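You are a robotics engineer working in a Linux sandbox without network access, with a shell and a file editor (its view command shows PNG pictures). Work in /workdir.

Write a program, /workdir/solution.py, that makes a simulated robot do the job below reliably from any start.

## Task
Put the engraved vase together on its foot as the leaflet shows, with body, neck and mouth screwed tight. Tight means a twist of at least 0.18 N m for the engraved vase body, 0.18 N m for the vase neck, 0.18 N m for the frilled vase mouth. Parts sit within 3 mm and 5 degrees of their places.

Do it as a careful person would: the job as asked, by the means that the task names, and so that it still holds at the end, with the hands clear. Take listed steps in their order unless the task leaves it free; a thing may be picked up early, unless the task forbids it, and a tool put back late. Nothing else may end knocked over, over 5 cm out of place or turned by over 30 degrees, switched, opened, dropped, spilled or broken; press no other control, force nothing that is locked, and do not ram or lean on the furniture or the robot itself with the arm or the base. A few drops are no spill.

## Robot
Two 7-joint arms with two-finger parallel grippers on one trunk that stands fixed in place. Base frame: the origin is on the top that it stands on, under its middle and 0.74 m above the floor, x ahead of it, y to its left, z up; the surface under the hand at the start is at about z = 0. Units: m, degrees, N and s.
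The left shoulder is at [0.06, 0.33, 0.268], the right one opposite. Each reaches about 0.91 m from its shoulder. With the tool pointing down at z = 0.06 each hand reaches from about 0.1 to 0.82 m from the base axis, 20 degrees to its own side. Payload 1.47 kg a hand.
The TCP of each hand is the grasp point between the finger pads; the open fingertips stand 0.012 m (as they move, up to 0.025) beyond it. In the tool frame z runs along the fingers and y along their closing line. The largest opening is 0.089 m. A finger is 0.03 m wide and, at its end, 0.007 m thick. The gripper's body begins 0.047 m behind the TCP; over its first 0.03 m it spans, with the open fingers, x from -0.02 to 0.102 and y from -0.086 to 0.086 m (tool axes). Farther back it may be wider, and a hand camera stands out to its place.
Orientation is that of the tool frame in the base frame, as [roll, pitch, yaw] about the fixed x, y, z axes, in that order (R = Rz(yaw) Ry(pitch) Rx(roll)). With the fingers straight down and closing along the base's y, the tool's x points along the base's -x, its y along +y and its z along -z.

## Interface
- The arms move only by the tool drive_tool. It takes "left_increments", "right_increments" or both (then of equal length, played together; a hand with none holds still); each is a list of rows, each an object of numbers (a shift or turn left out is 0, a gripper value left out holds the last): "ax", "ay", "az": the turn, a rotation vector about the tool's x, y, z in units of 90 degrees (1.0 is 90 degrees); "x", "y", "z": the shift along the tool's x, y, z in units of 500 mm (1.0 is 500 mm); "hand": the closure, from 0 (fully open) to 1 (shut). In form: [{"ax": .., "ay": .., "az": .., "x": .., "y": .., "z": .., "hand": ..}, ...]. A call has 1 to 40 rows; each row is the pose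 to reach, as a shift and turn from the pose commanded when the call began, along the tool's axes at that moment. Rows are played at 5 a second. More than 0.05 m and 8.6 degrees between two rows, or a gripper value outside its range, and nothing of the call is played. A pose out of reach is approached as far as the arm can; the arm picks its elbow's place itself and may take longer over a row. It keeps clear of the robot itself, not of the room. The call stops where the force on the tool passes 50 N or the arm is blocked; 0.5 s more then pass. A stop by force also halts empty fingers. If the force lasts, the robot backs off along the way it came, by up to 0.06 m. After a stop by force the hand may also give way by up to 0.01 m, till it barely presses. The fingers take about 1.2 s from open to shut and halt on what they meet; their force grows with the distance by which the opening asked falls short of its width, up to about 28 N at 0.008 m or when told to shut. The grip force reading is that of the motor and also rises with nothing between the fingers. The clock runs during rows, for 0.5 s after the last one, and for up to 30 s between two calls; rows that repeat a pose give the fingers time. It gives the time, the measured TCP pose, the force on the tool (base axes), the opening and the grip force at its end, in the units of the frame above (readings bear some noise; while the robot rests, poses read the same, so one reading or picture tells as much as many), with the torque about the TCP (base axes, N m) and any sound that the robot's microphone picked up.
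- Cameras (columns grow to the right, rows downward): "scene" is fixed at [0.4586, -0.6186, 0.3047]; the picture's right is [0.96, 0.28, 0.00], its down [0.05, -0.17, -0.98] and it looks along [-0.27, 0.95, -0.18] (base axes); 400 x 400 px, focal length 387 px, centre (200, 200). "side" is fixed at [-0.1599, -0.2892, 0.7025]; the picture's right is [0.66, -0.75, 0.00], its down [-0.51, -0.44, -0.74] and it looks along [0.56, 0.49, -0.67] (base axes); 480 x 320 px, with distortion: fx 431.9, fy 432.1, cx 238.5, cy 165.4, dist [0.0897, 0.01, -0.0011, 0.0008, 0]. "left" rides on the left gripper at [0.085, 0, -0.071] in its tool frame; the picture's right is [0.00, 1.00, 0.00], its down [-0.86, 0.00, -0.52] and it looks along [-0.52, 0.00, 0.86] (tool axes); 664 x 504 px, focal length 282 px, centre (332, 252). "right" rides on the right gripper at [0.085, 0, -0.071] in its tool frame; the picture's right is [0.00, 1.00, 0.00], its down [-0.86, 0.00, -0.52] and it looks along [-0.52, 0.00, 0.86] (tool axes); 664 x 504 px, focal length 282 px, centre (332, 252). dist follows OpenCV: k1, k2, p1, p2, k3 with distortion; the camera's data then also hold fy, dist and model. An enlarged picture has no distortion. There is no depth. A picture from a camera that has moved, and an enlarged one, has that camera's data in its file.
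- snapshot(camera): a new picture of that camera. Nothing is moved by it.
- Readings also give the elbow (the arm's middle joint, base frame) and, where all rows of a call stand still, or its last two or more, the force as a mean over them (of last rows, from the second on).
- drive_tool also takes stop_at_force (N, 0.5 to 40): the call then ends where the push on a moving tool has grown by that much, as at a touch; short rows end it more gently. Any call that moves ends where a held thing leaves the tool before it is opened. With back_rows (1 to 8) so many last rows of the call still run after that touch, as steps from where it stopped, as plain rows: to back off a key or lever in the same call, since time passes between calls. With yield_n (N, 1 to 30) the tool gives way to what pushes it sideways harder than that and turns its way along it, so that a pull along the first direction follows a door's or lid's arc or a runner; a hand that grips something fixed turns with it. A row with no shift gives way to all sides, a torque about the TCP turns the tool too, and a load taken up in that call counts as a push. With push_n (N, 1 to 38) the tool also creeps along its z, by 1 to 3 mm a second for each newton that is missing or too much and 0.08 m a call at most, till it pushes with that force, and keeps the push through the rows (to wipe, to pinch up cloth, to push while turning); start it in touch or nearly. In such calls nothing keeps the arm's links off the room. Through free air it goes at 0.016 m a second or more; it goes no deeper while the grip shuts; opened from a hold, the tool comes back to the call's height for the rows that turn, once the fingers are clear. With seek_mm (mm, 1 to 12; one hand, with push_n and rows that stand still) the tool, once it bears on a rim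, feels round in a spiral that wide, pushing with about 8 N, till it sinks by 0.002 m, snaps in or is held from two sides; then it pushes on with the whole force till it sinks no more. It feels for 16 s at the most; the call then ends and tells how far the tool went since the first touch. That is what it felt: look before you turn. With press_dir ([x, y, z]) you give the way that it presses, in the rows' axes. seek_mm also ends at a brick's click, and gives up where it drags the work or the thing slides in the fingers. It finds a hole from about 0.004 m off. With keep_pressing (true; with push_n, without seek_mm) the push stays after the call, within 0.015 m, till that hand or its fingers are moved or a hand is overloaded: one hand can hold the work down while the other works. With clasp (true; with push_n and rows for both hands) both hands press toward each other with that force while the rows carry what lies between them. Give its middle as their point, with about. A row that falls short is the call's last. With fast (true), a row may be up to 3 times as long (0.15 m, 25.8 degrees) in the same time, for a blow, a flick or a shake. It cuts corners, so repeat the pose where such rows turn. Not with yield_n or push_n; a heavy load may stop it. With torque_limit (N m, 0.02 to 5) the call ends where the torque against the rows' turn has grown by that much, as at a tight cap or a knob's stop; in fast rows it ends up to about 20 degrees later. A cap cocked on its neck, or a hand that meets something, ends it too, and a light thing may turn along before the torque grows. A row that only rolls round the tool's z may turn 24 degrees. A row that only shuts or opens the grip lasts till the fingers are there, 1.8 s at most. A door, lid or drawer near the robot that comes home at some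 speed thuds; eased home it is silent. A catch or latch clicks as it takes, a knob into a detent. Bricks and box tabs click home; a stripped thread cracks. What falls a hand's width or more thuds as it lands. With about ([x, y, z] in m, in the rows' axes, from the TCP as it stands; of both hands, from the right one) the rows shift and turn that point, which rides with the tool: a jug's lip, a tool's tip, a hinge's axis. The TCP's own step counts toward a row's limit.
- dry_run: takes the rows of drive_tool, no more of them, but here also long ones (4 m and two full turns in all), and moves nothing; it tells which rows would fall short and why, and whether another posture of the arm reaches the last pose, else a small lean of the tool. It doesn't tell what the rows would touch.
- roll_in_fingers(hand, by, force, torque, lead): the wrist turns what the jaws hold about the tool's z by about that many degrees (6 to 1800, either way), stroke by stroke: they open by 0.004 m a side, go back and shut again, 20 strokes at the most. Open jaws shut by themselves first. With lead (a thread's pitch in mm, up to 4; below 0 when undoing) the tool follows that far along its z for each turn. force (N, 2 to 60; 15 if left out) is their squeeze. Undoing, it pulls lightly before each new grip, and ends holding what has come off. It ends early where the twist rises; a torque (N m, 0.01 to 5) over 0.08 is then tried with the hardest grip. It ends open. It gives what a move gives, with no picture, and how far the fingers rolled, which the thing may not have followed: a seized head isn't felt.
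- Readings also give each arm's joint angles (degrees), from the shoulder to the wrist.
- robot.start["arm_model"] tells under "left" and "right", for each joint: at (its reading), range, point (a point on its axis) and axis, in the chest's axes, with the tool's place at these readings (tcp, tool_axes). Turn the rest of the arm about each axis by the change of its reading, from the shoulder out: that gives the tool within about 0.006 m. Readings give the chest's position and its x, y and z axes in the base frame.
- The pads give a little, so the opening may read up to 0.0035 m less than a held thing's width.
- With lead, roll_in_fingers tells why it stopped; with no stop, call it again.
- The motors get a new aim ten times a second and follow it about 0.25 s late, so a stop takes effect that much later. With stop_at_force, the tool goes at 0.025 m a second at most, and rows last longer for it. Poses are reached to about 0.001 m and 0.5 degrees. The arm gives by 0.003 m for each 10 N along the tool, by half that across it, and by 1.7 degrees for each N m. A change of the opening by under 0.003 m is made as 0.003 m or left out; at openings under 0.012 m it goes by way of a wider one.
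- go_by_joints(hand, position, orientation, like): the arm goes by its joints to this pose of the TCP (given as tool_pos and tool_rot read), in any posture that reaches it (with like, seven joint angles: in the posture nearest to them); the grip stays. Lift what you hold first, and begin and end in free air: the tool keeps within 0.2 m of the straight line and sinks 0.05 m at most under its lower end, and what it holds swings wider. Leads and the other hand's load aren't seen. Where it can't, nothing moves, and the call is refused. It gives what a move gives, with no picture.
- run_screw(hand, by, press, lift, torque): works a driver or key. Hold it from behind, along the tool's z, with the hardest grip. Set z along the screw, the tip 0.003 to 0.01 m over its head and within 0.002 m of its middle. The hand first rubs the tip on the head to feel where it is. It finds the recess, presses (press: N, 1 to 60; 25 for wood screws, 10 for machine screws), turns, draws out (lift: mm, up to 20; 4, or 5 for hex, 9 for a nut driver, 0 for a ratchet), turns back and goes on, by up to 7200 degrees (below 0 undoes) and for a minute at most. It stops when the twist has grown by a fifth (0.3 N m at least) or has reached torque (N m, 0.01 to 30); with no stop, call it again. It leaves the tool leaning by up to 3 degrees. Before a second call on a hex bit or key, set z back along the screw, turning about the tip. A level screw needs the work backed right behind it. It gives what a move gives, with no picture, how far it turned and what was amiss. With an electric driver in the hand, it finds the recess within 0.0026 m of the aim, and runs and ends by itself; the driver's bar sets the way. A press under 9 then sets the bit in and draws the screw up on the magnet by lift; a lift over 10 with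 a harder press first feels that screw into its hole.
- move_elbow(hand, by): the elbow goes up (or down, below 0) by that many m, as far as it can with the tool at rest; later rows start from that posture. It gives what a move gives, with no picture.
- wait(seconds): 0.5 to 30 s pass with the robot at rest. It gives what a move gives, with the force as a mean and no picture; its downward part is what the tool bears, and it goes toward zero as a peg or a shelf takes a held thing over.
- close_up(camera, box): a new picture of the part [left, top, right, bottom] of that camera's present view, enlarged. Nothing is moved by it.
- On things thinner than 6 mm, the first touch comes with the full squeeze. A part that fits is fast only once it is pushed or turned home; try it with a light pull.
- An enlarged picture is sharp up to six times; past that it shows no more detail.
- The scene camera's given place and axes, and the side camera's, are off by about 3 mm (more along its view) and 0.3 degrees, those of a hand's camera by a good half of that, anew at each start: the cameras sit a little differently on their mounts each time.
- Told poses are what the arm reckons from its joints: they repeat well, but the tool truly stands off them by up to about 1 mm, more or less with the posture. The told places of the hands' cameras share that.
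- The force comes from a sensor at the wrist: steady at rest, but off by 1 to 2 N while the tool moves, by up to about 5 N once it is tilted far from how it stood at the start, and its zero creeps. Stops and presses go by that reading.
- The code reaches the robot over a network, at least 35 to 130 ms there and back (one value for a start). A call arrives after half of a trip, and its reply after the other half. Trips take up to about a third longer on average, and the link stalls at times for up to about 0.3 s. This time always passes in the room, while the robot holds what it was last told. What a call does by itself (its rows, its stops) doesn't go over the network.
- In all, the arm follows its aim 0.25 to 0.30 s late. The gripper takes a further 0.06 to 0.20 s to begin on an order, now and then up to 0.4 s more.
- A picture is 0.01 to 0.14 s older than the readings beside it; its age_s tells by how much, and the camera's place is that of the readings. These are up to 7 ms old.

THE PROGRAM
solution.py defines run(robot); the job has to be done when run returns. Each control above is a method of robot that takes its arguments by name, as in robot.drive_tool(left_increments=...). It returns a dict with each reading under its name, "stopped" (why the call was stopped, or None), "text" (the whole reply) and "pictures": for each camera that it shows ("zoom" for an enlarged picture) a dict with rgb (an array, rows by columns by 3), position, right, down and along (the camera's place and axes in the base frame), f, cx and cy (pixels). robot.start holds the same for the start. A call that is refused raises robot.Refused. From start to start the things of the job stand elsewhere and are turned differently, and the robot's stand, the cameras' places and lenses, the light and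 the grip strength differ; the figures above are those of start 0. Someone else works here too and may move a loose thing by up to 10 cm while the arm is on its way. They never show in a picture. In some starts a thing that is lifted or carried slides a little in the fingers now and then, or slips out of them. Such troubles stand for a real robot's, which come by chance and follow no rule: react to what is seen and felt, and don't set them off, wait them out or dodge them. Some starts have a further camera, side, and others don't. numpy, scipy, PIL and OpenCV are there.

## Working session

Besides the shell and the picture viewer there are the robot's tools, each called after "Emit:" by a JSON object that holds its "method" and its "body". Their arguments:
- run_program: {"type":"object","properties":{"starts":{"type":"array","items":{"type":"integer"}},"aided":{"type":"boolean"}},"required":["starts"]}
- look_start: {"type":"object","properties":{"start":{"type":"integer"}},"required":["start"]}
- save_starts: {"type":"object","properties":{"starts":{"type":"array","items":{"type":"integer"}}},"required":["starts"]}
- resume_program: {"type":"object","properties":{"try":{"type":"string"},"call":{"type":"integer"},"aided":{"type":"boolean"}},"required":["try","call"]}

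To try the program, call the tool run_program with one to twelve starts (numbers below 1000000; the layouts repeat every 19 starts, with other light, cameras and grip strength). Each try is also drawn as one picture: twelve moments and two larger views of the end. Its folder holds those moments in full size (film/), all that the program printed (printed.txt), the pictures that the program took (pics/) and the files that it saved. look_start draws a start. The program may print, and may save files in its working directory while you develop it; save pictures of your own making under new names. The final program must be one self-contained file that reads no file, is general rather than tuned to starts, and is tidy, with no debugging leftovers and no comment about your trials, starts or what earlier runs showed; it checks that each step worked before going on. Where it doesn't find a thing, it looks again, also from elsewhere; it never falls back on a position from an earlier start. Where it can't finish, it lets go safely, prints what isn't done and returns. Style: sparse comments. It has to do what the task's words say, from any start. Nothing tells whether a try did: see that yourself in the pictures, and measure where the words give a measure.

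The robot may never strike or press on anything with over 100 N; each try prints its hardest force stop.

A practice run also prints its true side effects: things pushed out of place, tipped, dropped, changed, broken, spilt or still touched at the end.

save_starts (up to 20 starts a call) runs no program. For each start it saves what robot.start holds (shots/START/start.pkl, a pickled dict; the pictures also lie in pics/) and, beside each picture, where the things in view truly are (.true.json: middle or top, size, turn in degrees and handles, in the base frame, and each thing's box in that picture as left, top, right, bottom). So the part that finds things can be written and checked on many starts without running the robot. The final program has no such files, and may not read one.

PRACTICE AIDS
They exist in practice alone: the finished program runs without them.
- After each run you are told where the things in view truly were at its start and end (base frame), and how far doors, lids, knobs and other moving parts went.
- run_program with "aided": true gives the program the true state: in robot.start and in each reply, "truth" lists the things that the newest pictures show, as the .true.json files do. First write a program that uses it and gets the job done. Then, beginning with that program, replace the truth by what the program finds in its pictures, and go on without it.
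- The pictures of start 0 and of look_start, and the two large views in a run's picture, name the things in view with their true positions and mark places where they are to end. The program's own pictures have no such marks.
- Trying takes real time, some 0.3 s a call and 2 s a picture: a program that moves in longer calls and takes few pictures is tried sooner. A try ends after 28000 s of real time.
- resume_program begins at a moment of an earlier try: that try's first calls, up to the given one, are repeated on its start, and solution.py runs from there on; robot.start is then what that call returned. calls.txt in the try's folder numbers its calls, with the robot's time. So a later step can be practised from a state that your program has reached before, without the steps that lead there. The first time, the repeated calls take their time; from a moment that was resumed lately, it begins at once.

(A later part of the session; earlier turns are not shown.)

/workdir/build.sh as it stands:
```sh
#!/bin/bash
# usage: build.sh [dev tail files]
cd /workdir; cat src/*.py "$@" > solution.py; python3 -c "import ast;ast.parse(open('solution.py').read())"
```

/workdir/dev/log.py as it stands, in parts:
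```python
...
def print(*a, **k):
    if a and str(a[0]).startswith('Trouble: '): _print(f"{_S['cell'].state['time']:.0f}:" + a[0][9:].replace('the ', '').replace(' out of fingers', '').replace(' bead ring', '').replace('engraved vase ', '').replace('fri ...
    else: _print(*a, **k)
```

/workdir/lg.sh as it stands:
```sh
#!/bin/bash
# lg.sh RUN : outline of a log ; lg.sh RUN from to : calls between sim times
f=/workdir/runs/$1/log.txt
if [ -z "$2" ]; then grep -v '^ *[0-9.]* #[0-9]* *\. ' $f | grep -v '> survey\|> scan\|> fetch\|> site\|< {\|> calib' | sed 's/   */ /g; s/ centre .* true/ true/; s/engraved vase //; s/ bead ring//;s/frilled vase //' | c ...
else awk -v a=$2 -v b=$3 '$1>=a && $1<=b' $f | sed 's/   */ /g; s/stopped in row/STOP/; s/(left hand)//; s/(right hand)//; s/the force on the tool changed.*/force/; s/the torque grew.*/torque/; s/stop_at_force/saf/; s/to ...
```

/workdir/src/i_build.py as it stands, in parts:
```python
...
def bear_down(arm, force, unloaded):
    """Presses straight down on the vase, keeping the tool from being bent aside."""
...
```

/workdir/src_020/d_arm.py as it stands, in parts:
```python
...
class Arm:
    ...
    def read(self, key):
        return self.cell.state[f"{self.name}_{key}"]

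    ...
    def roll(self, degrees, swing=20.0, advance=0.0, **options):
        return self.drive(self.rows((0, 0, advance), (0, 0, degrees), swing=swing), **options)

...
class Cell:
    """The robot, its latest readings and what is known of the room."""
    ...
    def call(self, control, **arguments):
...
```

```bash
cd /workdir && W=250 ./lg.sh 021_start11 160 200; echo; W=250 ./lg.sh 021_start14 179 190;  W=250 ./lg.sh 021_start14 215 225
```

```text
 160.2 #111 . r go_by -> [ 390.1 -253.5 87.4] [-164.9,10.6,61.8] j7=-50 F=[0.0,-0.4,0.1] T=[0.05,0.01,-0.01] w=68.0 g=0.1 
 162.5 #112 . r go_by -> [ 428.5 -469.1 169.1] [-178.1,1.0,3.0] j7=-25 F=[0.1,-0.4,-0.1] T=[0.07,0.02,0.0] w=68.0 g=0.0 
 164.1 #113 . r go_by -> [ 305.9 -681.5 268.2] [179.9,-14.9,-55.2] j7=0 F=[-0.1,-0.1,-0.5] T=[-0.01,-0.03,0.01] w=68.0 g=0.0 
 167.0 #114 . l go_by -> [294.8 481.9 89.6] [-149.6,10.2,-169.2] j7=-111 F=[0.5,-0.4,0.6] T=[0.09,0.08,-0.02] w=68.9 g=0.1 
 167.0 #115 [10] look_at engraved vase body ([360. 446.3 17.7] [-0.995 -0.04 0.096]) [0.72] centre [282.4 443.2 25.1] true ([0.281,0.443,0.025],2.0,85) 
 168.3 #116 . l n1 d=[-0.6 -0.2 20.3] az=-0.4 w=69 -> [299.4 472.9 72.6] [-149.6,10.3,-168.7] j7=-109 F=[0.3,-0.3,0.0] T=[0.03,0.04,-0.02] w=68.9 g=0.2 
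 171.3 #117 . l n13 d=[-0.8 -0.6 50.5] az=0.0 {'saf': 5} -> [311.2 453.9 38.1] [-149.7,10.3,-168.7] j7=-104 F=[0.0,-1.3,1.4] T=[0.07,0.06,0.0] w=68.9 g=0.0 STOP 13 : force
 172.6 #118 . l n3 d=[ 0.8 -0.4 9.4] az=0.0 {'saf': 5} -> [311.3 453.9 37.7] [-150.0,10.5,-168.6] j7=-104 F=[0.8,-0.7,1.7] T=[0.05,0.02,-0.03] w=68.9 g=0.0 STOP 3 : force
 172.6 #118 !! pick Trouble('the fingers met something on their way to the engraved vase body') 
 172.6 #118 > recover engraved vase body the fingers met something on their way to the engraved vase 
 173.4 #119 . l n1 d=[0. 0. 0.] az=0.0 w=69 -> [311.3 453.5 38.3] [-149.7,10.3,-168.6] j7=-104 F=[1.0,-0.4,2.5] T=[0.17,-0.02,0.0] w=68.9 g=0.1 
 174.6 #120 . l n3 d=[ -0. -0. -70.] az=0.0 -> [293.5 486.1 96.6] [-149.7,10.2,-168.5] j7=-112 F=[0.4,-0.6,0.4] T=[0.11,0.07,-0.01] w=68.9 g=0.1 
 174.6 #120 > survey 
 176.2 #121 . l go_by -> [415.8 307.6 251.9] [-175.8,15.3,87.6] j7=-78 F=[-0.4,-0.4,-0.1] T=[0.04,-0.06,0.0] w=68.9 g=0.1 
 178.0 #122 . l go_by -> [339.6 99.5 440. ] [-180.0,-8.0,0.0] j7=-42 F=[0.1,-0.2,-0.2] T=[0.03,0.03,0.0] w=68.9 g=0.0 
 178.0 #123 > scan left 
 178.0 #123 < {'reeded bea': [71.1,187.2],'vase shoul': [245.3,-45.3],'engraved v': [282.4,443.2],'small bead': [400.5,-25.5],'vase neck': [388.0,59.4],'frilled va': [415.2,192.5]} [0.477 0.25 0. ]
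 178.0 #123 > put_on engraved vase body
 178.0 #123 > fetch engraved vase body 
 178.0 #123 > shift engraved vase body 
 178.0 #123 > pick left engraved vase body 
 182.8 #124 . l n1 d=[0. 0. 0.] az=0.0 w=69 -> [339.9 99.8 439.5] [180.0,-7.9,0.2] j7=-43 F=[0.1,0.0,0.0] T=[0.0,0.03,-0.01] w=68.9 g=0.0 
 184.6 #125 . l go_by -> [417.7 305. 247.7] [-175.7,15.9,87.2] j7=-77 F=[-0.2,-0.3,-0.2] T=[0.04,-0.02,-0.01] w=68.9 g=0.1 
 187.0 #126 . l go_by -> [296. 480.8 89.6] [-149.7,10.5,-168.7] j7=-111 F=[0.0,-0.4,0.2] T=[0.06,0.01,0.0] w=68.9 g=0.1 
 187.0 #127 [11] look_at engraved vase body ([360. 446.5 17.5] [-0.995 -0.039 0.096]) [0.71] centre [282.4 443.5 25. ] true ([0.281,0.443,0.025],2.0,85) 
 188.3 #128 . l n1 d=[ 0.5 1. 19.3] az=-0.1 w=69 -> [299.9 473.2 72.8] [-149.5,10.0,-168.7] j7=-110 F=[0.2,-0.5,0.2] T=[0.08,0.05,0.01] w=68.9 g=0.1 
 191.5 #129 . l n13 d=[-0.5 -0.4 50.6] az=0.0 {'saf': 5} -> [311.2 453.8 38.5] [-149.5,10.0,-168.7] j7=-105 F=[0.6,-0.7,1.6] T=[0.05,0.0,-0.01] w=68.9 g=0.1 STOP 13 : force
 192.6 #130 . l n3 d=[0.8 0.1 9.6] az=0.0 {'saf': 5} -> [311.6 454.3 38.1] [-149.6,10.1,-168.8] j7=-105 F=[1.5,-0.5,2.2] T=[0.14,0.03,-0.03] w=68.9 g=0.0 STOP 3 : force
 192.6 #130 !! pick Trouble('the fingers met something on their way to the engraved vase body') 
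 192.6 #130 > recover engraved vase body the fingers met something on their way to the engraved vase 
 193.4 #131 . l n1 d=[0. 0. 0.] az=0.0 w=69 -> [311.1 453.8 38.5] [-149.6,10.0,-168.7] j7=-105 F=[0.7,0.1,2.5] T=[0.13,0.03,-0.03] w=68.9 g=0.0 
 194.7 #132 . l n3 d=[ 0. 0. -70.] az=0.0 -> [293.1 486.4 96.9] [-149.6,10.1,-168.6] j7=-113 F=[0.0,-0.5,0.2] T=[0.07,0.01,0.0] w=68.9 g=0.0 
 194.7 #132 > survey 
 197.1 #133 . l go_by -> [416.9 310.5 251.8] [-175.9,15.4,87.5] j7=-77 F=[-0.2,-0.4,-0.2] T=[0.06,-0.01,0.0] w=68.9 g=0.2 
 199.6 #134 . l go_by -> [340.2 100.5 439.6] [179.7,-7.9,0.1] j7=-42 F=[0.3,-0.3,-0.2] T=[0.05,0.04,-0.01] w=68.9 g=0.1 
 199.6 #135 > scan left 
 199.6 #138 < {'vase shoul': [245.3,-45.3],'engraved v': [282.4,443.5],'small bead': [400.5,-25.5],'vase neck': [388.0,59.4],'frilled va': [415.2,192.5],'reeded bea': [71.8,186.3]} [0.477 0.25 0. ]
 199.6 #138 > put_on engraved vase body
 199.6 #138 > fetch engraved vase body 
 199.6 #138 > shift engraved vase body 
 199.6 #138 > pick left engraved vase body 

 179.0 #107 . r go_by -> [366.7 350.6 87.9] [148.7,17.3,165.3] j7=-88 F=[-0.9,-1.0,0.2] T=[0.14,-0.09,0.02] w=69.2 g=0.1 ['stops so far: 1,the hardest at 77 N']
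 179.0 #108 [9] look_at engraved vase body ([442.2 389.1 16.2] [-0.995 0.017 0.103]) [0.74] centre [364.6 390.4 24.2] true ([0.366,0.389,0.025],-2.0,85) 
 181.2 #109 . r n1 d=[0.2 3. 2.9] az=-0.3 -> [367.1 356.1 85.6] [148.6,17.2,165.7] j7=-89 F=[-1.1,-0.8,0.6] T=[0.07,-0.1,-0.03] w=69.2 g=0.1 ['stops so far: 1,the hardest at 77 N']
 181.2 #110 [10] look_at engraved vase body ([444.5 388.3 17.1] [-0.995 0.019 0.101]) [0.75] centre [366.9 389.8 25. ] true ([0.366,0.389,0.025],-2.0,85) 
 182.6 #111 . r n1 d=[-3.6 -1. -0.9] az=0.1 -> [370.1 354. 86.7] [148.5,17.1,165.7] j7=-89 F=[-1.3,-0.8,0.6] T=[0.06,-0.1,-0.03] w=69.2 g=0.1 ['stops so far: 1,the hardest at 77 N']
 182.6 #112 [11] look_at engraved vase body ([444.9 388.1 17.1] [-0.995 0.02 0.1 ]) [0.76] centre [367.3 389.6 24.9] true ([0.366,0.389,0.025],-2.0,85) 
 184.1 #113 . r n1 d=[-0.4 -0.1 19.8] az=0.0 w=69 -> [377.3 362.4 71.1] [148.6,17.2,165.7] j7=-89 F=[-1.3,-0.9,0.3] T=[0.1,-0.12,-0.03] w=69.2 g=0.0 ['stops so far: 1,the hardest at 77 N']
 187.1 #114 . r n13 d=[-0.3 -0.1 50.7] az=0.0 {'saf': 5} -> [392.9 379.5 40.1] [148.6,17.2,165.8] j7=-90 F=[-1.0,-1.0,1.7] T=[0.01,-0.11,-0.04] w=69.2 g=0.3 STOP 12 : force
 188.2 #115 . r n4 d=[ 0.9 -0.4 12. ] az=0.0 {'saf': 5} -> [392.7 379.9 40.1] [148.6,17.2,165.8] j7=-90 F=[-1.2,-1.3,1.6] T=[0.03,-0.12,-0.03] w=69.2 g=0.3 STOP 3 : force
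 188.2 #115 !! pick Trouble('the fingers met something on their way to the engraved vase body') 
 188.2 #115 > recover engraved vase body the fingers met something on their way to the engraved vase 
 189.1 #116 . r n1 d=[0. 0. 0.] az=0.0 w=69 -> [392.7 379.9 40.1] [148.6,17.2,165.8] j7=-90 F=[-1.0,-0.9,2.8] T=[0.0,-0.1,-0.04] w=69.2 g=0.0 ['stops so far: 1,the hardest at 77 N']
 215.7 #129 . l go_by -> [384. 425.7 89. ] [-149.6,10.2,-172.7] j7=-118 F=[-0.9,-0.3,-1.5] T=[-0.07,-0.19,0.04] w=68.3 g=0.0 ['stops so far: 3,the hardest at 77 N']
 215.7 #130 [12] look_at engraved vase body ([443.6 387.7 17.8] [-0.995 0.022 0.097]) [0.78] centre [366. 389.4 25.3] true ([0.366,0.389,0.025],-2.0,85) 
 217.1 #131 . l n1 d=[ 2.4 0.9 -1.7] az=-0.4 -> [381.4 427.3 90.8] [-149.6,10.3,-172.2] j7=-119 F=[-0.7,-0.4,-1.7] T=[-0.06,-0.17,0.04] w=68.3 g=0.1 ['stops so far: 3,the hardest at 77 N']
 217.1 #132 [13] look_at engraved vase body ([443.4 387.3 17.4] [-0.995 0.022 0.097]) [0.77] centre [365.8 389. 25. ] true ([0.366,0.389,0.025],-2.0,85) 
 218.4 #133 . l n1 d=[ 0.7 -0. 21.3] az=-0.0 w=69 -> [385.2 416.3 71.1] [-149.6,10.2,-172.3] j7=-116 F=[-0.9,-0.4,-1.7] T=[-0.06,-0.2,0.06] w=68.3 g=0.1 ['stops so far: 3,the hardest at 77 N']
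 221.6 #134 . l n13 d=[-0.7 -0.2 48.5] az=0.0 {'saf': 5} -> [394.9 398. 38.3] [-149.8,10.2,-172.3] j7=-111 F=[-1.1,-0.5,0.4] T=[0.01,-0.1,0.03] w=68.3 g=0.0 STOP 13 : force
 222.9 #135 . l n3 d=[ 0.6 -0.4 9.7] az=0.0 {'saf': 5} -> [395.6 396.8 37.8] [-150.1,10.3,-172.2] j7=-111 F=[-0.3,-0.8,-0.3] T=[-0.07,-0.18,0.05] w=68.3 g=0.1 STOP 3 : force
 222.9 #135 !! pick Trouble('the fingers met something on their way to the engraved vase body') 
 222.9 #135 > recover engraved vase body the fingers met something on their way to the engraved vase 
 223.7 #136 . l n1 d=[0. 0. 0.] az=0.0 w=69 -> [395. 397. 38.3] [-149.7,10.6,-172.1] j7=-110 F=[0.7,-0.5,0.3] T=[-0.02,-0.17,-0.01] w=68.3 g=0.0 ['stops so far: 3,the hardest at 77 N']
 224.9 #137 . l n3 d=[ -0. 0. -70.] az=0.0 -> [379.2 430.6 97.2] [-149.6,10.5,-172.0] j7=-119 F=[-0.7,-0.1,-1.5] T=[-0.09,-0.18,0.03] w=68.3 g=0.1 ['stops so far: 3,the hardest at 77 N']
 224.9 #137 > survey 
```

```bash
cd /workdir && cat tw.py; python3 tw.py 021_start7 021_start1 021_start3 021_start5 | cut -c1-330; W=200 ./lg.sh 021_start7 545 592
```

```text
import sys,re
for run in sys.argv[1:]:
    on=False
    for l in open(f'/workdir/runs/{run}/log.txt'):
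        if '> screw_home' in l: print('\n'+run,l.split('> screw_home')[1][:26],end=' ')
        if '> draw_tight' in l: on=True; print('|',end=' '); z=0; continue
        if on:
            m=re.search(r'az=([\d.-]+) .*F=\[([^\]]*)\] T=\[([^\]]*)\]',l)
            if m and float(m.group(1))>0.5:
                F=eval(m.group(2)); T=eval(m.group(3))
                if T[2]<0.07: z+=float(m.group(1))
                else:
                    if z: print(f'({z:.0f}deg)',end=' '); z=0
                    print(f"{T[2]*100:.0f}/{F[2]:.0f}",end=' ')
            else:
                on=False
                if z: print(f'({z:.0f}deg)',end=' ')
        if '< screw_home' in l: print('=>',l.split()[-1][:5],end='')
print()

021_start7  left engraved vase body ( | (12deg) 12/33 19/38 (3deg) 11/31 (3deg) 25/40 (3deg) 11/34 (3deg) 21/35 (3deg) 20/32 (15deg) 21/34 (3deg) 17/33 12/33 15/34 18/34 8/32 (18deg) 22/35 (15deg) 8/34 (12deg) 24/33 (3deg) 29/34 (33deg) 8/30 8/32 9/31 (18deg) 11/35 9/35 (6deg) 13/35 13/35 10/33 (12deg) | (12deg) 13/32 (3deg) 16/
021_start7  left engraved vase body ( | (24deg) 17/34 (15deg) 7/32 (12deg) 17/30 16/30 14/32 21/29 19/31 (3deg) 10/31 19/32 14/30 (3deg) 17/31 (3deg) 19/31 13/33 18/33 11/33 19/31 (9deg) 11/29 (6deg) 12/33 11/31 9/31 (24deg) 15/31 7/33 8/33 (6deg) 12/33 18/33 (3deg) 12/36 17/31 9/30 12/33 (6deg) 21/33 18/34 => 0.19
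021_start7  left engraved vase body ( | 23/34 19/34 (3deg) 19/32 28/33 16/33 8/31 (18deg) 21/33 8/32 (24deg) 7/33 (18deg) 15/35 (3deg) 15/36 16/36 (15deg) 18/37 18/36 (3deg) 16/35 7/33 (6deg) 18/36 (9deg) 17/36 => 0.245
021_start7  left vase neck ([309.4 34 | (48deg) 11/14 13/13 16/14 13/13 19/13 16/12 23/13 30/12 31/13 29/12 29/13 25/12 22/12 13/13 27/14 30/14 41/14 => 0.36
021_start1  left engraved vase body ( | 17/33 32/34 => 0.245
021_start1  right vase neck ([390.2 1 | (42deg) 13/12 17/13 23/13 19/12 29/12 29/12 37/12 => 0.319
021_start1  right frilled vase mouth  | (84deg) 12/-0 18/-0 15/0 18/-0 17/0 27/-0 25/0 34/-0 => 0.305
021_start3  left engraved vase body ( | (30deg) 9/35 28/34 41/34 => 0.334
021_start3  right vase neck ([417.5 1 | (42deg) 13/13 15/13 19/13 22/13 25/13 28/13 24/13 22/13 17/13 11/13 20/13 28/13 27/14 22/14 18/14 16/14 10/14 10/14 23/14 => 0.26
021_start3  right frilled vase mouth  | (48deg) 13/1 20/0 25/0 24/0 30/0 29/0 32/0 36/0 => 0.31
021_start5  right engraved vase body  | (6deg) 9/33 25/34 24/32 37/33 => 0.3
021_start5  left vase neck ([227.6 13 | (42deg) 14/13 17/11 23/11 28/11 34/11 27/11 23/11 21/12 18/11 12/13 21/13 34/11 25/11 21/11 20/13 17/13 => 0.310
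021_start5  left frilled vase mouth ( | (48deg) 15/0 17/-0 21/0 22/0 28/0 25/0 35/-0 => 0.295
 545.6 #433 . l n1 d=[-0.3 -0.9 2. ] az=0.2 -> [308. 339.8 136.3] [179.7,0.1,133.2] j7=-127 F=[-3.8,0.0,31.4] T=[0.45,-0.38,0.16] w=56.9 g=27.9 
 546.4 #434 . l n1 d=[ 0.7 -0.8 1.1] az=-0.1 -> [308. 339.7 136.3] [179.7,0.1,133.2] j7=-127 F=[-2.2,3.9,31.1] T=[0.2,-0.9,0.18] w=56.9 g=28.2 
 547.3 #435 . l n1 d=[1.1 0. 1.2] az=-0.1 -> [308. 339.7 136.3] [179.7,0.1,133.2] j7=-127 F=[-1.3,-0.2,34.4] T=[0.78,-0.31,0.25] w=56.9 g=27.6 
 547.3 #435 > draw_tight left 4.166666666666667e-06 0.01
 548.3 #436 . l n2 d=[0. 0. 0.] az=6.0 -> [307.8 341. 136.5] [179.8,0.1,128.0] j7=-122 F=[-2.0,3.6,34.3] T=[0.06,-0.68,0.23] w=56.9 g=27.9 
 549.1 #437 . l n1 d=[0. 0. 0.] az=3.0 -> [308.5 341.9 136.3] [179.8,0.2,124.8] j7=-119 F=[-1.8,6.5,33.9] T=[0.44,-0.86,0.19] w=56.9 g=28.0 
 550.0 #438 . l n1 d=[0. 0. 0.] az=3.0 -> [309.1 341.9 136.6] [179.7,0.2,121.7] j7=-116 F=[6.6,6.3,28.5] T=[0.35,-0.34,0.03] w=56.9 g=28.0 
 551.0 #439 . l n2 d=[0. 0. 0.] az=6.0 -> [310.2 341.2 136.6] [179.9,0.1,115.6] j7=-111 F=[2.1,6.5,31.8] T=[0.29,-0.95,0.19] w=56.9 g=28.3 
 551.9 #440 . l n1 d=[0. 0. 0.] az=3.0 -> [309.7 341.1 136.5] [179.8,0.2,112.6] j7=-109 F=[1.4,2.6,33.3] T=[-0.11,-1.01,0.28] w=56.9 g=28.2 
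 552.7 #441 . l n1 d=[0. 0. 0.] az=3.0 -> [310.1 341. 136.5] [179.9,0.1,109.5] j7=-106 F=[0.5,5.4,33.0] T=[0.29,-0.75,0.16] w=56.9 g=28.0 
 553.6 #442 . l n1 d=[0. 0. 0.] az=3.0 -> [309.4 340.9 136.8] [179.7,0.3,106.5] j7=-104 F=[5.8,0.5,30.6] T=[0.12,-0.19,0.08] w=56.9 g=28.1 
 554.6 #443 . l n2 d=[0. 0. 0.] az=6.0 -> [309.4 341.1 136.7] [179.8,0.3,100.5] j7=-98 F=[4.7,1.7,30.7] T=[0.72,-0.06,0.01] w=56.9 g=27.9 
 555.6 #444 . l n2 d=[0. 0. 0.] az=6.0 -> [309.8 341.4 136.4] [179.8,0.3,94.5] j7=-93 F=[4.3,-2.4,32.1] T=[0.4,-0.32,0.05] w=56.9 g=28.4 
 556.7 #445 . l n2 d=[0. 0. 0.] az=6.0 -> [309.7 340.4 136.5] [179.8,0.3,88.6] j7=-88 F=[6.8,3.0,28.6] T=[0.37,-0.22,-0.01] w=56.9 g=28.3 
 557.7 #446 . l n2 d=[0. 0. 0.] az=6.0 -> [309.8 340.4 136.5] [179.9,0.3,82.4] j7=-83 F=[-0.1,1.8,33.3] T=[-0.31,-0.65,0.21] w=56.9 g=27.6 
 558.6 #447 . l n1 d=[0. 0. 0.] az=3.0 -> [309.8 340.6 136.5] [179.9,0.3,79.5] j7=-80 F=[1.2,4.2,31.9] T=[0.1,-0.6,0.08] w=56.9 g=28.2 
 559.6 #448 . l n2 d=[0. 0. 0.] az=6.0 -> [309.4 340.9 136.5] [179.8,0.4,73.7] j7=-75 F=[4.4,1.6,30.9] T=[0.53,-0.1,-0.23] w=56.9 g=27.8 
 560.6 #449 . l n2 d=[0. 0. 0.] az=6.0 -> [309.4 341.1 136.5] [179.8,0.4,67.4] j7=-69 F=[4.6,3.5,30.7] T=[0.2,-0.04,-0.15] w=56.9 g=27.4 
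 561.7 #450 . l n2 d=[0. 0. 0.] az=6.0 -> [309.5 340.7 136.5] [179.7,0.6,61.7] j7=-64 F=[5.8,0.0,30.2] T=[0.08,-0.19,0.0] w=56.9 g=27.9 
 562.8 #451 . l n2 d=[0. 0. 0.] az=6.0 -> [309.4 339.9 136.4] [179.8,0.7,55.7] j7=-59 F=[5.1,-2.7,29.5] T=[0.19,-0.24,-0.1] w=56.9 g=27.9 
 563.9 #452 . l n2 d=[0. 0. 0.] az=6.0 -> [308.9 339.6 136.4] [179.9,0.7,49.7] j7=-54 F=[2.6,-4.4,32.8] T=[0.43,-0.39,0.07] w=56.9 g=27.8 
 564.9 #453 . l n2 d=[0. 0. 0.] az=6.0 -> [309. 340.8 136.6] [179.7,0.7,43.6] j7=-48 F=[2.9,-2.3,30.8] T=[0.3,-0.19,-0.13] w=56.9 g=27.5 
 565.9 #454 . l n2 d=[0. 0. 0.] az=6.0 -> [308.9 341.1 136.6] [179.7,0.7,37.4] j7=-43 F=[3.8,-0.4,30.5] T=[0.43,-0.02,-0.2] w=56.9 g=27.9 
 567.0 #455 . l n2 d=[0. 0. 0.] az=6.0 -> [309. 340.5 136.6] [179.8,0.7,31.6] j7=-38 F=[5.6,-0.7,29.4] T=[0.04,-0.03,-0.13] w=56.9 g=27.8 
 568.0 #456 . l n2 d=[0. 0. 0.] az=6.0 -> [308.9 340.7 136.6] [179.9,0.8,25.6] j7=-33 F=[-2.1,-0.7,34.6] T=[-0.19,-0.64,0.15] w=56.9 g=27.9 
 568.9 #457 . l n1 d=[0. 0. 0.] az=3.0 -> [309. 341.1 136.6] [179.9,0.7,22.8] j7=-31 F=[3.1,2.5,32.5] T=[0.18,0.2,-0.16] w=56.9 g=27.8 
 569.9 #458 . l n2 d=[0. 0. 0.] az=6.0 -> [309. 340.5 136.6] [179.9,0.9,16.5] j7=-25 F=[-2.4,0.4,35.6] T=[-0.14,-0.67,0.15] w=56.9 g=27.6 
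 570.7 #459 . l n1 d=[0. 0. 0.] az=3.0 -> [308.8 341. 136.6] [179.7,0.9,13.7] j7=-23 F=[-1.0,-3.6,36.1] T=[0.47,-0.26,0.16] w=56.9 g=27.6 
 571.6 #460 . l n1 d=[0. 0. 0.] az=3.0 -> [308.2 340.6 136.3] [179.8,0.8,11.0] j7=-20 F=[0.5,2.6,34.4] T=[0.19,0.33,0.0] w=56.9 g=28.2 
 572.6 #461 . l n2 d=[0. 0. 0.] az=6.0 -> [307.8 340.8 136.3] [179.7,0.8,4.7] j7=-15 F=[2.9,0.5,31.6] T=[0.87,-0.09,-0.24] w=56.9 g=28.2 
 573.7 #462 . l n2 d=[0. 0. 0.] az=6.0 -> [307.9 340.5 136.3] [179.9,0.8,-1.3] j7=-10 F=[1.1,5.2,33.5] T=[0.22,0.09,-0.03] w=56.9 g=27.2 
 574.7 #463 . l n2 d=[0. 0. 0.] az=6.0 -> [308.5 340.9 136.3] [179.8,0.9,-7.4] j7=-4 F=[-3.0,0.4,37.0] T=[0.04,-0.53,0.18] w=56.9 g=28.3 
 575.5 #464 . l n1 d=[0. 0. 0.] az=3.0 -> [308.5 341.1 136.5] [179.8,0.9,-10.1] j7=-2 F=[-2.1,1.1,36.5] T=[-0.09,-0.44,0.18] w=56.9 g=27.9 
 576.4 #465 . l n1 d=[0. 0. 0.] az=3.0 -> [308.6 341.3 136.5] [179.9,0.8,-13.4] j7=0 F=[2.5,4.8,33.1] T=[0.27,0.12,-0.06] w=56.9 g=27.8 
 577.4 #466 . l n2 d=[0. 0. 0.] az=6.0 -> [308.7 340.9 136.5] [179.7,0.8,-19.2] j7=5 F=[-0.8,-2.1,35.4] T=[0.48,-0.52,0.16] w=56.9 g=27.7 
 578.3 #467 . l n1 d=[0. 0. 0.] az=3.0 -> [308.6 340.8 136.5] [179.7,0.7,-22.2] j7=8 F=[5.1,1.7,33.0] T=[0.45,0.12,0.07] w=56.9 g=27.6 
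 579.3 #468 . l n2 d=[0. 0. 0.] az=6.0 -> [308.1 341. 136.5] [179.7,0.7,-28.5] j7=13 F=[3.0,3.7,33.6] T=[0.89,0.27,-0.24] w=56.9 g=27.5 
 580.3 #469 . l n2 d=[0. 0. 0.] az=6.0 -> [308. 341.3 136.5] [179.6,0.6,-34.4] j7=18 F=[0.0,-1.7,35.7] T=[0.65,-0.12,0.18] w=56.9 g=28.1 
 581.2 #470 . l n1 d=[0. 0. 0.] az=3.0 -> [308. 341.9 136.7] [179.6,0.4,-37.1] j7=21 F=[1.1,-0.5,34.4] T=[0.54,-0.01,-0.16] w=56.9 g=28.2 
 582.2 #471 . l n2 d=[0. 0. 0.] az=6.0 -> [308.6 341.9 136.5] [179.7,0.3,-43.4] j7=26 F=[4.3,1.9,32.0] T=[0.66,-0.23,-0.27] w=56.9 g=28.5 
 583.3 #472 . l n2 d=[0. 0. 0.] az=6.0 -> [308.4 341.3 136.4] [179.7,0.4,-49.1] j7=31 F=[1.0,2.3,35.6] T=[-0.35,0.03,0.17] w=56.9 g=28.2 
 584.1 #473 . l n1 d=[-0.2 -0.4 -3. ] az=0.0 -> [308.3 341.5 136.5] [179.7,0.2,-49.2] j7=31 F=[6.3,-0.5,26.5] T=[0.34,-0.16,0.01] w=56.9 g=27.9 
 584.9 #474 . l n1 d=[ 1.1 -0.8 -3. ] az=-0.1 -> [308.2 341.4 136.5] [179.7,0.2,-49.2] j7=31 F=[6.4,2.8,19.9] T=[0.41,-0.3,-0.14] w=56.9 g=28.0 
 586.0 #475 . l n1 d=[ 0.6 -1.4 -3. ] az=-0.1 -> [308.3 341.4 136.5] [179.6,0.3,-49.3] j7=31 F=[4.4,1.0,17.0] T=[0.38,-0.11,-0.15] w=56.9 g=27.6 
 586.8 #476 . l n1 d=[ 0.6 -0.8 -3. ] az=-0.2 -> [308.2 341.4 136.5] [179.5,0.5,-49.2] j7=31 F=[4.8,0.6,13.1] T=[0.37,-0.14,-0.13] w=56.9 g=27.9 
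 587.7 #477 . l n1 d=[ 0.7 -0.8 -3. ] az=-0.1 -> [308.5 341.3 136.6] [179.3,0.9,-49.1] j7=31 F=[1.6,2.5,7.6] T=[0.22,-0.58,0.06] w=56.9 g=27.8 
 588.5 #478 . l n1 d=[-0.2 -0.4 -2.2] az=0.0 -> [307. 341.4 136.7] [179.3,0.8,-49.1] j7=31 F=[3.4,0.1,2.8] T=[0.16,-0.29,-0.08] w=56.9 g=28.0 
 590.2 #479 . l n1 d=[0. 0. 0.] az=0.0 w=75 -> [306.9 341.4 136.7] [179.3,0.8,-49.1] j7=31 F=[0.3,-0.2,0.1] T=[0.02,0.04,0.0] w=74.9 g=0.0 
 591.0 #480 . l n1 d=[-0.1 0. -4. ] az=0.0 -> [304.6 340.4 137.9] [178.4,1.1,-49.1] j7=32 F=[0.1,-0.2,0.0] T=[0.03,0.04,-0.01] w=74.9 g=0.1 
 591.0 #480 < screw_home 0.245
 591.9 #481 . l n1 d=[0. 0. 0.] az=0.0 w=75 -> [304.6 340.5 137.8] [178.4,1.1,-49.2] j7=32 F=[0.1,-0.2,0.0] T=[0.03,0.04,-0.01] w=74.9 g=0.0 
```

```bash
cd /workdir && grep -n "screw_home\|draw_tight" runs/021_start7/log.txt | head -8; W=200 ./lg.sh 021_start7 285 335; sed -n 195,215p runs/021_start7/calls.txt | cut -c1-150
```

```text
131:  220.7 #138    > screw_home left engraved vase body ([303.8 337.7  30.1] [-0.001 -0.001  1.   ])
180:  289.6 #186      > draw_tight left 4.166666666666667e-06 0.0
260:  368.1 #265      > draw_tight left 4.166666666666667e-06 0.01
311:  415.9 #315    < screw_home 0.195
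326:  433.7 #330    > screw_home left engraved vase body ([308.3 339.1  26.3] [ 0.    -0.001  1.   ])
340:  450.3 #343      > draw_tight left 4.166666666666667e-06 0.02
402:  509.3 #404    < screw_home 0.19
417:  529.0 #420    > screw_home left engraved vase body ([308.  340.1  26.8] [-0.    -0.001  1.   ])
 285.4 #181 . l n1 d=[ 0.9 -0.7 2. ] az=0.2 -> [308.8 337.9 136.7] [180.0,0.1,137.7] j7=-116 F=[-3.4,1.3,24.5] T=[0.01,-0.53,0.02] w=56.4 g=27.3 
 286.2 #182 . l n1 d=[ 1.3 -0.6 2. ] az=0.1 -> [308.7 337.9 136.6] [-180.0,0.1,137.6] j7=-116 F=[-3.5,0.5,30.7] T=[0.09,-0.42,0.03] w=56.4 g=27.7 
 287.1 #183 . l n1 d=[ 1.1 -0.7 1.4] az=-0.0 -> [308.6 338.2 136.6] [-179.9,0.1,137.3] j7=-116 F=[-1.9,-0.1,32.3] T=[0.43,-0.46,-0.05] w=56.4 g=27.4 
 287.9 #184 . l n1 d=[ 0.5 -0.7 0.9] az=-0.3 -> [308.2 338.1 136.6] [-179.9,-0.1,137.7] j7=-116 F=[-0.8,0.4,30.7] T=[-0.11,-1.01,-0.03] w=56.4 g=27.5 
 288.8 #185 . l n1 d=[ 0.2 -0.2 1.4] az=0.1 -> [308.2 338.2 136.6] [-179.9,-0.4,137.4] j7=-116 F=[-1.0,-0.2,32.7] T=[0.2,-1.02,0.01] w=56.4 g=27.8 
 289.6 #186 . l n1 d=[ 0.1 -0.4 0.8] az=-0.2 -> [307.9 338.4 136.5] [-179.9,-0.3,137.7] j7=-116 F=[0.7,-2.5,34.5] T=[0.6,-0.1,0.04] w=56.4 g=28.2 
 289.6 #186 > draw_tight left 4.166666666666667e-06 0.0
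 290.7 #187 . l n2 d=[0. 0. 0.] az=6.0 -> [307.9 338.3 136.5] [-179.9,-0.4,131.8] j7=-111 F=[0.1,3.6,33.1] T=[-0.18,-0.71,0.03] w=56.4 g=28.1 
 291.7 #188 . l n2 d=[0. 0. 0.] az=6.0 -> [308. 338.5 136.6] [-179.8,-0.4,125.8] j7=-106 F=[-1.1,-2.1,33.8] T=[0.4,-0.64,-0.12] w=56.4 g=28.3 
 292.7 #189 . l n2 d=[0. 0. 0.] az=6.0 -> [307.4 338.7 136.5] [-179.8,-0.3,119.9] j7=-101 F=[0.0,-2.2,33.0] T=[0.72,-0.4,0.12] w=56.4 g=28.1 
 293.8 #190 . l n1 d=[0. 0. 0.] az=3.0 -> [307.6 338.8 136.5] [-179.8,-0.3,116.9] j7=-98 F=[-4.0,3.0,37.8] T=[0.61,-0.72,0.19] w=56.4 g=27.8 
 294.7 #191 . l n1 d=[0. 0. 0.] az=3.0 -> [307.7 339. 136.5] [-179.7,-0.3,113.9] j7=-96 F=[-1.5,5.4,34.3] T=[0.29,-0.76,0.04] w=56.4 g=28.0 
 295.8 #192 . l n2 d=[0. 0. 0.] az=6.0 -> [308.6 339.7 136.5] [-179.8,0.0,108.2] j7=-90 F=[3.6,8.3,31.3] T=[0.22,-0.31,0.11] w=56.4 g=28.7 
 296.6 #193 . l n1 d=[0. 0. 0.] az=3.0 -> [309.1 339.6 136.5] [-179.8,0.2,105.2] j7=-88 F=[5.5,4.5,29.8] T=[0.66,-0.34,-0.04] w=56.4 g=28.4 
 297.8 #194 . l n2 d=[0. 0. 0.] az=6.0 -> [309. 339.3 136.4] [-179.7,0.2,99.0] j7=-82 F=[-0.1,4.1,40.1] T=[0.26,-0.96,0.25] w=56.4 g=27.6 
 298.6 #195 . l n1 d=[0. 0. 0.] az=3.0 -> [309.1 338.8 136.4] [-179.8,0.2,96.0] j7=-80 F=[4.6,1.5,31.9] T=[0.46,0.02,0.02] w=56.4 g=27.4 
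 299.6 #196 . l n2 d=[0. 0. 0.] az=6.0 -> [309.9 338.7 136.6] [-179.6,0.2,89.9] j7=-75 F=[1.7,4.7,33.5] T=[0.29,-0.91,0.11] w=56.4 g=28.2 
 300.5 #197 . l n1 d=[0. 0. 0.] az=3.0 -> [309. 338.5 136.5] [-179.7,0.4,86.9] j7=-72 F=[4.3,-1.6,30.0] T=[0.46,-0.59,-0.01] w=56.4 g=27.6 
 301.5 #198 . l n2 d=[0. 0. 0.] az=6.0 -> [308.9 338.7 136.5] [-179.7,0.3,81.0] j7=-67 F=[-0.4,3.1,34.9] T=[-0.32,-0.61,0.21] w=56.4 g=28.2 
 302.4 #199 . l n1 d=[0. 0. 0.] az=3.0 -> [308.6 338.7 136.5] [-179.8,0.4,78.0] j7=-64 F=[6.5,1.8,28.2] T=[0.19,-0.31,0.06] w=56.4 g=28.2 
 303.5 #200 . l n2 d=[0. 0. 0.] az=6.0 -> [308.8 338.4 136.5] [-179.6,0.3,71.8] j7=-59 F=[1.0,3.9,32.2] T=[0.0,-0.61,0.2] w=56.4 g=28.4 
 304.3 #201 . l n1 d=[0. 0. 0.] az=3.0 -> [308.5 338.5 136.6] [-179.8,0.4,68.9] j7=-57 F=[5.0,2.8,30.4] T=[0.29,-0.02,-0.06] w=56.4 g=27.5 
 305.4 #202 . l n2 d=[0. 0. 0.] az=6.0 -> [308.5 338.7 136.6] [-179.8,0.5,63.0] j7=-51 F=[5.0,2.0,30.7] T=[0.56,-0.12,0.03] w=56.4 g=27.6 
 306.4 #203 . l n2 d=[0. 0. 0.] az=6.0 -> [308.2 338.8 136.6] [-179.8,0.6,57.0] j7=-46 F=[4.7,-0.8,29.9] T=[0.44,-0.37,0.01] w=56.4 g=27.3 
 307.5 #204 . l n2 d=[0. 0. 0.] az=6.0 -> [308.4 338.3 136.6] [-179.6,0.7,50.9] j7=-41 F=[-0.5,3.4,34.1] T=[-0.1,-0.48,0.21] w=56.4 g=27.8 
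 308.3 #205 . l n1 d=[0. 0. 0.] az=3.0 -> [308.2 338.6 136.6] [-179.8,0.8,47.9] j7=-38 F=[1.7,-2.0,32.6] T=[0.56,-0.49,-0.09] w=56.4 g=28.1 
 309.4 #206 . l n2 d=[0. 0. 0.] az=6.0 -> [308.3 338.4 136.6] [-179.6,0.8,42.0] j7=-33 F=[-0.2,4.4,32.9] T=[-0.07,-0.17,0.17] w=56.4 g=27.8 
 310.3 #207 . l n1 d=[0. 0. 0.] az=3.0 -> [308.3 339.2 136.5] [-179.8,0.8,39.2] j7=-31 F=[2.2,-1.9,32.7] T=[0.64,-0.05,0.12] w=56.4 g=27.8 
 311.1 #208 . l n1 d=[0. 0. 0.] az=3.0 -> [308.3 338.8 136.5] [-179.7,0.9,36.0] j7=-28 F=[0.5,0.3,33.9] T=[0.35,-0.5,0.15] w=56.4 g=27.4 
 312.0 #209 . l n1 d=[0. 0. 0.] az=3.0 -> [308.5 338.9 136.5] [-179.6,0.9,32.9] j7=-26 F=[-1.3,2.3,34.4] T=[-0.12,-0.38,0.18] w=56.4 g=28.0 
 312.8 #210 . l n1 d=[0. 0. 0.] az=3.0 -> [308.2 338.8 136.5] [-179.8,0.9,30.0] j7=-23 F=[4.7,-1.7,31.9] T=[0.24,0.2,0.08] w=56.4 g=27.9 
 313.8 #211 . l n2 d=[0. 0. 0.] az=6.0 -> [307.9 338.8 136.5] [-179.8,0.9,24.2] j7=-18 F=[3.6,0.8,30.5] T=[0.64,0.19,-0.05] w=56.4 g=28.2 
 314.9 #212 . l n2 d=[0. 0. 0.] az=6.0 -> [307.6 339.1 136.6] [-179.8,0.9,18.0] j7=-12 F=[2.9,1.8,30.9] T=[0.6,0.09,-0.13] w=56.4 g=27.8 
 315.9 #213 . l n2 d=[0. 0. 0.] az=6.0 -> [307.5 339.3 136.6] [-179.8,0.9,12.0] j7=-7 F=[1.4,1.1,31.6] T=[0.89,-0.14,0.01] w=56.4 g=27.8 
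 317.0 #214 . l n2 d=[0. 0. 0.] az=6.0 -> [308.2 339.5 136.5] [-179.7,1.0,6.2] j7=-2 F=[-3.2,3.2,35.3] T=[0.07,-0.38,0.22] w=56.4 g=27.9 
 317.8 #215 . l n1 d=[0. 0. 0.] az=3.0 -> [308. 339.6 136.5] [-179.9,0.9,3.1] j7=0 F=[2.1,2.6,32.0] T=[0.9,0.25,-0.15] w=56.4 g=27.8 
 318.8 #216 . l n2 d=[0. 0. 0.] az=6.0 -> [307.7 339.2 136.5] [-179.8,0.8,-2.8] j7=5 F=[3.5,-0.1,30.2] T=[0.47,0.14,0.05] w=56.4 g=27.5 
 319.9 #217 . l n2 d=[0. 0. 0.] az=6.0 -> [307.7 339.9 136.5] [-179.9,0.9,-8.8] j7=10 F=[-0.2,5.3,33.4] T=[0.63,0.07,-0.07] w=56.4 g=27.8 
 320.9 #218 . l n2 d=[0. 0. 0.] az=6.0 -> [307.8 340.1 136.4] [-179.9,0.9,-14.9] j7=16 F=[-2.6,8.1,33.9] T=[0.33,-0.31,0.08] w=56.4 g=28.7 
 322.0 #219 . l n2 d=[0. 0. 0.] az=6.0 -> [308.1 340.1 136.4] [180.0,0.6,-20.7] j7=21 F=[3.8,2.5,30.2] T=[0.9,-0.18,-0.05] w=56.4 g=27.7 
 323.0 #220 . l n2 d=[0. 0. 0.] az=6.0 -> [307.6 340.4 136.4] [180.0,0.6,-26.9] j7=26 F=[3.0,1.3,31.1] T=[0.81,-0.12,-0.11] w=56.4 g=27.5 
 324.0 #221 . l n2 d=[0. 0. 0.] az=6.0 -> [308.5 340.1 136.5] [-179.9,0.8,-33.0] j7=31 F=[-0.1,6.3,33.0] T=[0.3,-0.38,0.24] w=56.4 g=28.4 
 324.9 #222 . l n1 d=[0. 0. 0.] az=3.0 -> [308.1 340.6 136.5] [180.0,0.4,-36.0] j7=34 F=[3.0,2.4,31.6] T=[1.08,0.26,-0.1] w=56.4 g=28.2 
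 325.9 #223 . l n2 d=[0. 0. 0.] az=6.0 -> [308.7 340.6 136.4] [180.0,0.4,-41.5] j7=39 F=[-0.8,6.7,34.0] T=[0.31,-0.67,0.29] w=56.4 g=27.8 
 326.8 #224 . l n1 d=[0. 0. 0.] az=3.0 -> [308.9 340.7 136.4] [-180.0,0.3,-44.8] j7=42 F=[4.9,6.3,30.3] T=[0.69,-0.07,-0.18] w=56.4 g=28.1 
 327.8 #225 . l n2 d=[0. 0. 0.] az=6.0 -> [309.1 340.7 136.4] [180.0,0.4,-50.9] j7=47 F=[3.0,10.0,29.9] T=[0.43,-0.47,-0.01] w=56.4 g=28.5 
 328.8 #226 . l n2 d=[0. 0. 0.] az=6.0 -> [309.4 340.6 136.5] [-180.0,0.2,-56.9] j7=53 F=[5.9,6.7,29.5] T=[0.66,-0.07,-0.09] w=56.4 g=27.8 
 329.9 #227 . l n2 d=[0. 0. 0.] az=6.0 -> [309.4 340.7 136.5] [179.9,0.1,-62.7] j7=58 F=[5.7,2.3,29.3] T=[0.98,-0.35,-0.14] w=56.4 g=28.1 
 330.9 #228 . l n2 d=[0. 0. 0.] az=6.0 -> [309.4 340.6 136.5] [-180.0,-0.2,-68.6] j7=63 F=[7.0,3.4,27.0] T=[0.64,-0.39,-0.03] w=56.4 g=27.9 
 332.0 #229 . l n2 d=[0. 0. 0.] az=6.0 -> [309.6 340.5 136.5] [-180.0,-0.2,-74.7] j7=68 F=[8.2,4.4,27.0] T=[0.54,-0.47,-0.16] w=56.4 g=27.9 
 333.0 #230 . l n2 d=[0. 0. 0.] az=6.0 -> [309.8 340.1 136.6] [179.9,-0.2,-81.0] j7=74 F=[3.9,6.3,29.5] T=[0.2,-0.57,0.08] w=56.4 g=28.3 
 334.1 #231 . l n2 d=[0. 0. 0.] az=6.0 -> [309.6 340.2 136.6] [179.8,-0.6,-86.6] j7=79 F=[1.2,0.1,32.3] T=[0.5,-1.02,0.08] w=56.4 g=27.7 
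195 298.6 s drive_tool
196 299.6 s drive_tool
197 300.5 s drive_tool
198 301.5 s drive_tool
199 302.4 s drive_tool
200 303.5 s drive_tool
201 304.3 s drive_tool
202 305.4 s drive_tool
203 306.4 s drive_tool
204 307.5 s drive_tool
205 308.3 s drive_tool
206 309.4 s drive_tool
207 310.3 s drive_tool
208 311.1 s drive_tool
209 312.0 s drive_tool
210 312.8 s drive_tool
211 313.8 s drive_tool
212 314.9 s drive_tool
213 315.9 s drive_tool
214 317.0 s drive_tool
215 317.8 s drive_tool
```

```bash
cd /workdir && W=200 ./lg.sh 021_start7 272 285; ls dev; cat dev/mech.py | head -40
```

```text
 272.5 #168 . l n1 d=[ 0.1 -0.2 -1.5] az=0.0 -> [307.7 337.9 141.6] [179.9,-0.4,39.7] j7=-32 F=[1.3,-0.1,3.0] T=[0.01,-0.03,0.0] w=57.1 g=27.8 
 273.7 #169 . l n1 d=[0. 0. 0.] az=0.0 w=75 -> [306.4 337.8 140.2] [179.9,0.2,39.6] j7=-32 F=[-0.3,-0.2,0.4] T=[0.04,-0.03,0.0] w=75.1 g=0.0 
 274.6 #170 . l n1 d=[-0. 0. -4.] az=0.0 -> [306.6 337.9 144.4] [179.9,0.1,39.7] j7=-32 F=[-0.5,0.4,0.2] T=[-0.04,-0.06,-0.01] w=75.1 g=0.0 
 276.2 #171 . l n5 d=[0. 0. 0.] az=-98.0 -> [306.1 337.7 143.9] [179.9,0.2,137.9] j7=-116 F=[0.0,-0.1,0.0] T=[0.02,0.03,0.0] w=75.1 g=0.0 
 277.1 #172 . l n1 d=[-1.1 1.7 0. ] az=0.0 w=75 -> [308.4 338.6 143.9] [-179.7,-0.1,137.6] j7=-116 F=[-0.3,-0.1,0.1] T=[0.02,-0.03,-0.01] w=75.1 g=0.0 
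 278.1 #173 . l n2 d=[-0.1 -0.5 6.4] az=0.0 {'saf': 5} -> [307.3 338.1 137.5] [-179.6,-0.1,137.6] j7=-116 F=[0.1,-0.2,0.3] T=[0.03,0.03,0.0] w=75.1 g=0.0 
 279.5 #174 . l n1 d=[0. 0. 0.] az=0.0 w=45 -> [308.1 338. 137.7] [-179.7,-0.1,137.6] j7=-116 F=[-0.8,-1.1,0.5] T=[0.1,-0.06,0.0] w=56.4 g=27.5 
 280.4 #175 . l n1 d=[ 0. -0.2 2. ] az=0.0 -> [308.3 338. 137.7] [-179.7,-0.1,137.6] j7=-116 F=[-2.9,-0.7,5.3] T=[0.07,0.03,0.0] w=56.4 g=28.0 
 281.2 #176 . l n1 d=[ 0.5 -0.6 2. ] az=0.0 -> [308.2 337.8 137.7] [-179.8,0.0,137.6] j7=-116 F=[-3.7,0.7,9.2] T=[0.06,0.03,0.0] w=56.4 g=28.0 
 282.1 #177 . l n1 d=[ 0.9 -0.3 2. ] az=-0.0 -> [308. 337.8 137.6] [-179.8,0.1,137.6] j7=-116 F=[-2.7,-0.9,12.2] T=[0.0,0.05,0.0] w=56.4 g=28.2 
 282.9 #178 . l n1 d=[ 0.4 -0.3 2. ] az=-0.0 -> [308.7 338. 136.7] [-180.0,0.3,137.5] j7=-116 F=[-4.7,-1.0,15.0] T=[0.0,-0.04,-0.02] w=56.4 g=27.8 
 283.7 #179 . l n1 d=[ 1.1 -1.2 2. ] az=-0.1 -> [308.5 338. 136.7] [179.9,0.2,137.5] j7=-116 F=[-1.6,-1.1,16.4] T=[-0.19,-0.38,0.03] w=56.4 g=28.1 
 284.6 #180 . l n1 d=[ 0.4 -0.6 2. ] az=-0.1 -> [308.6 338. 136.7] [180.0,0.2,137.8] j7=-116 F=[-3.0,0.2,20.6] T=[-0.1,-0.39,0.01] w=56.4 g=28.4 
data.py
e1.py
e2.py
e3.py
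e4.py
e5.py
e6.py
e7.py
hard.py
help.py
log.py
mech.py
p1.py
replay.py
room.py
tri.py
util.py
def calib(arm, part):
    pose = arm.cell.room.poses[part]
    arm.reach([(pose.at(0.16), downward(y), 0) for y in range(0, 360, 30)]); rounds = []
    roll(arm, arm.read('joint angles')[6])
    for z, turns in ((0.16, (-110, 110, 110)), (0.06, (0, -110, -110))):
        arm.line(pose.at(z)); rounds.append([])
        for t in turns:
            if t: roll(arm, t)
            rounds[-1].append(arm.eye.at(part, pose, 0.012))
    arm.eye.calibrate(rounds, part, pose)
def over(arm, part):
    room = arm.cell.room; foot = room.poses[FOOT]; c = CARRIER[part]
    arm.reach([(*upright_at(arm, foot.at(TIP[part] + 0.055), downward(y)), 0) for y in range(0, 360, 30)])
    look_in_hand(arm)
    views = []
    for k in (0, 90):
        if k: roll(arm, k)
        v = arm.eye.at(c, room.poses[c]); scr = [(o, q) for o, q in room.poses.items() if o is not c and length(q.p[:2] - foot.p[:2]) < 0.01]
        scr.append((part, arm.in_hand.out_of(*v.tool)))
        g = Sweep(v, room.poses[c].p, 1800, 0.006).slide(c, room.poses[c], scr)[0]
        top, sc = fit([v], c, g, near(g, np.array([0.005, 0.005, 0.0007]), 0.2), screens=scr); note('stud', c, top, sc, v); views.append(top.p)
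    xy = np.mean(views, 0)[:2]
    for o in list(room.poses):
        if o is not FOOT and length(room.poses[o].p[:2] - foot.p[:2]) < 0.01: room.poses[o].p[:2] = xy
    foot.p[:2] = xy
    if part in PITCH: roll(arm, arm.read('joint angles')[6] - 140)
    p, R = upright_at(arm, foot.at(TIP[part] + 0.003), arm.R)
    arm.line(p, R); arm.line(p, R); show(arm, 'near')
    return p
def slip_on(arm, part):
    room = arm.cell.room
    g = pick(arm, part, takes(arm, room.poses[part], [Grip.from_above(part)]))
    p = over(arm, part)
    print(push(arm, p - (TIP[part] + 0.005 - SEAT[part]) * UP, 4), (p[2] - TIP[part] - 0.003 + SEAT[part]) * 1000); show(arm, 'seated')
    arm.held = None; arm.jaws(g.opening); room.poses[part] = Pose(room.poses[FOOT].at(SEAT[part]))
    arm.line(arm.p + (TIP[part] - SEAT[part] + 0.05) * UP)
def stand(arm, part, leans, spot):
    pose = arm.cell.room.poses[part]
    grips = [g for g in (Grip.slanted(part, pose, l, s) for l in leans for s in (1, -1)) if g]
    ways = takes(arm, pose, grips); print([(round(c, 2), np.round(w[0].pose.axis, 2), w[1]) for c, w, q in ways[:4]], np.degrees(ways[0][2]))
```

```bash
cd /workdir && cat > dev/e8.py <<'E'
def run(robot):
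    cell = Cell(robot); arm = cell.arms['left']; un = np.array([-0.1, -0.2, 0.3])
    def sample(tag):
        T = []; F = []
        for i in range(5):
            cell.call('wait', seconds=0.5 + 0.037 * i); T.append(arm.read('wrist_torque')); F.append(arm.read('force'))
        print(tag, (arm.p * 1000).round(1), 'F', np.mean(F, 0).round(1), 'T', np.mean(T, 0).round(2), 'sd', np.std(T, 0).round(2))
    for f in (12, 16, 20, 24, 28, 32, 36):
        bear_down(arm, f, un); sample(f)
    for k in range(8):
        arm.roll(3, 3); sample('roll')
E
./build.sh dev/util.py dev/e8.py
```

```text
(no output)
```

Emit:
{"method": "resume_program", "body": {"try": "021_start7", "call": 174}}

```text
start 7: the program crashed; ended at 280 s after 0 calls; force stops 0; side effects: sv body is still touched; picture: runs/023_start7/film.png
truly, at the start (base frame, m): vase foot middle [0.302, 0.338, 0.019], turned 20.0 degrees; wide bead ring middle [0.212, 0.031, 0.006], turned -175.0 degrees; vase shoulder middle [0.373, 0.013, 0.013], turned -116.0 degrees; reeded bead ring middle [0.424, 0.413, 0.005], turned -61.0 degrees; small bead ring middle [0.367, 0.181, 0.006], turned -104.0 degrees; engraved vase body middle [0.13, 0.478, 0.025], turned -29.0 degrees; vase neck middle [0.26, -0.054, 0.013], turned 47.0 degrees; frilled vase mouth middle [0.443, 0.322, 0.02], turned -104.0 degrees; leaflet middle [0.632, 0.257, 0.133], turned -88.0 degrees; polished show vase middle [0.705, 0.76, 0.201], turned -90.0 degrees
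truly, at the end (base frame, m): vase foot middle [0.308, 0.338, 0.019], turned -19.0 degrees; wide bead ring middle [0.308, 0.338, 0.022], turned -157.0 degrees; vase shoulder middle [0.373, 0.013, 0.013], turned -116.0 degrees; reeded bead ring middle [0.424, 0.413, 0.005], turned -61.0 degrees; small bead ring middle [0.367, 0.181, 0.006], turned -104.0 degrees; engraved vase body middle [0.308, 0.338, 0.105], turned 80.0 degrees; vase neck middle [0.26, -0.054, 0.013], turned 47.0 degrees; frilled vase mouth middle [0.443, 0.322, 0.02], turned -104.0 degrees; leaflet middle [0.632, 0.257, 0.133], turned -88.0 degrees
Traceback (most recent call last):
  File "solution.py", line 1746, in run
    cell = Cell(robot); arm = cell.arms['left']; un = np.array([-0.1, -0.2, 0.3])
  File "solution.py", line 625, in __init__
    self.arms = {name: Arm(self, name) for name in HANDS}
                       ~~~^^^^^^^^^^^^
  File "solution.py", line 424, in __init__
    self.eye = Eye(self)
               ~~~^^^^^^
  File "solution.py", line 860, in __init__
    view = View(arm.cell.robot.start["pictures"][arm.name])
                ~~~~~~~~~~~~~~~~~~~~~~~~~~~~~~~~^^^^^^^^^^
KeyError: 'left'
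```

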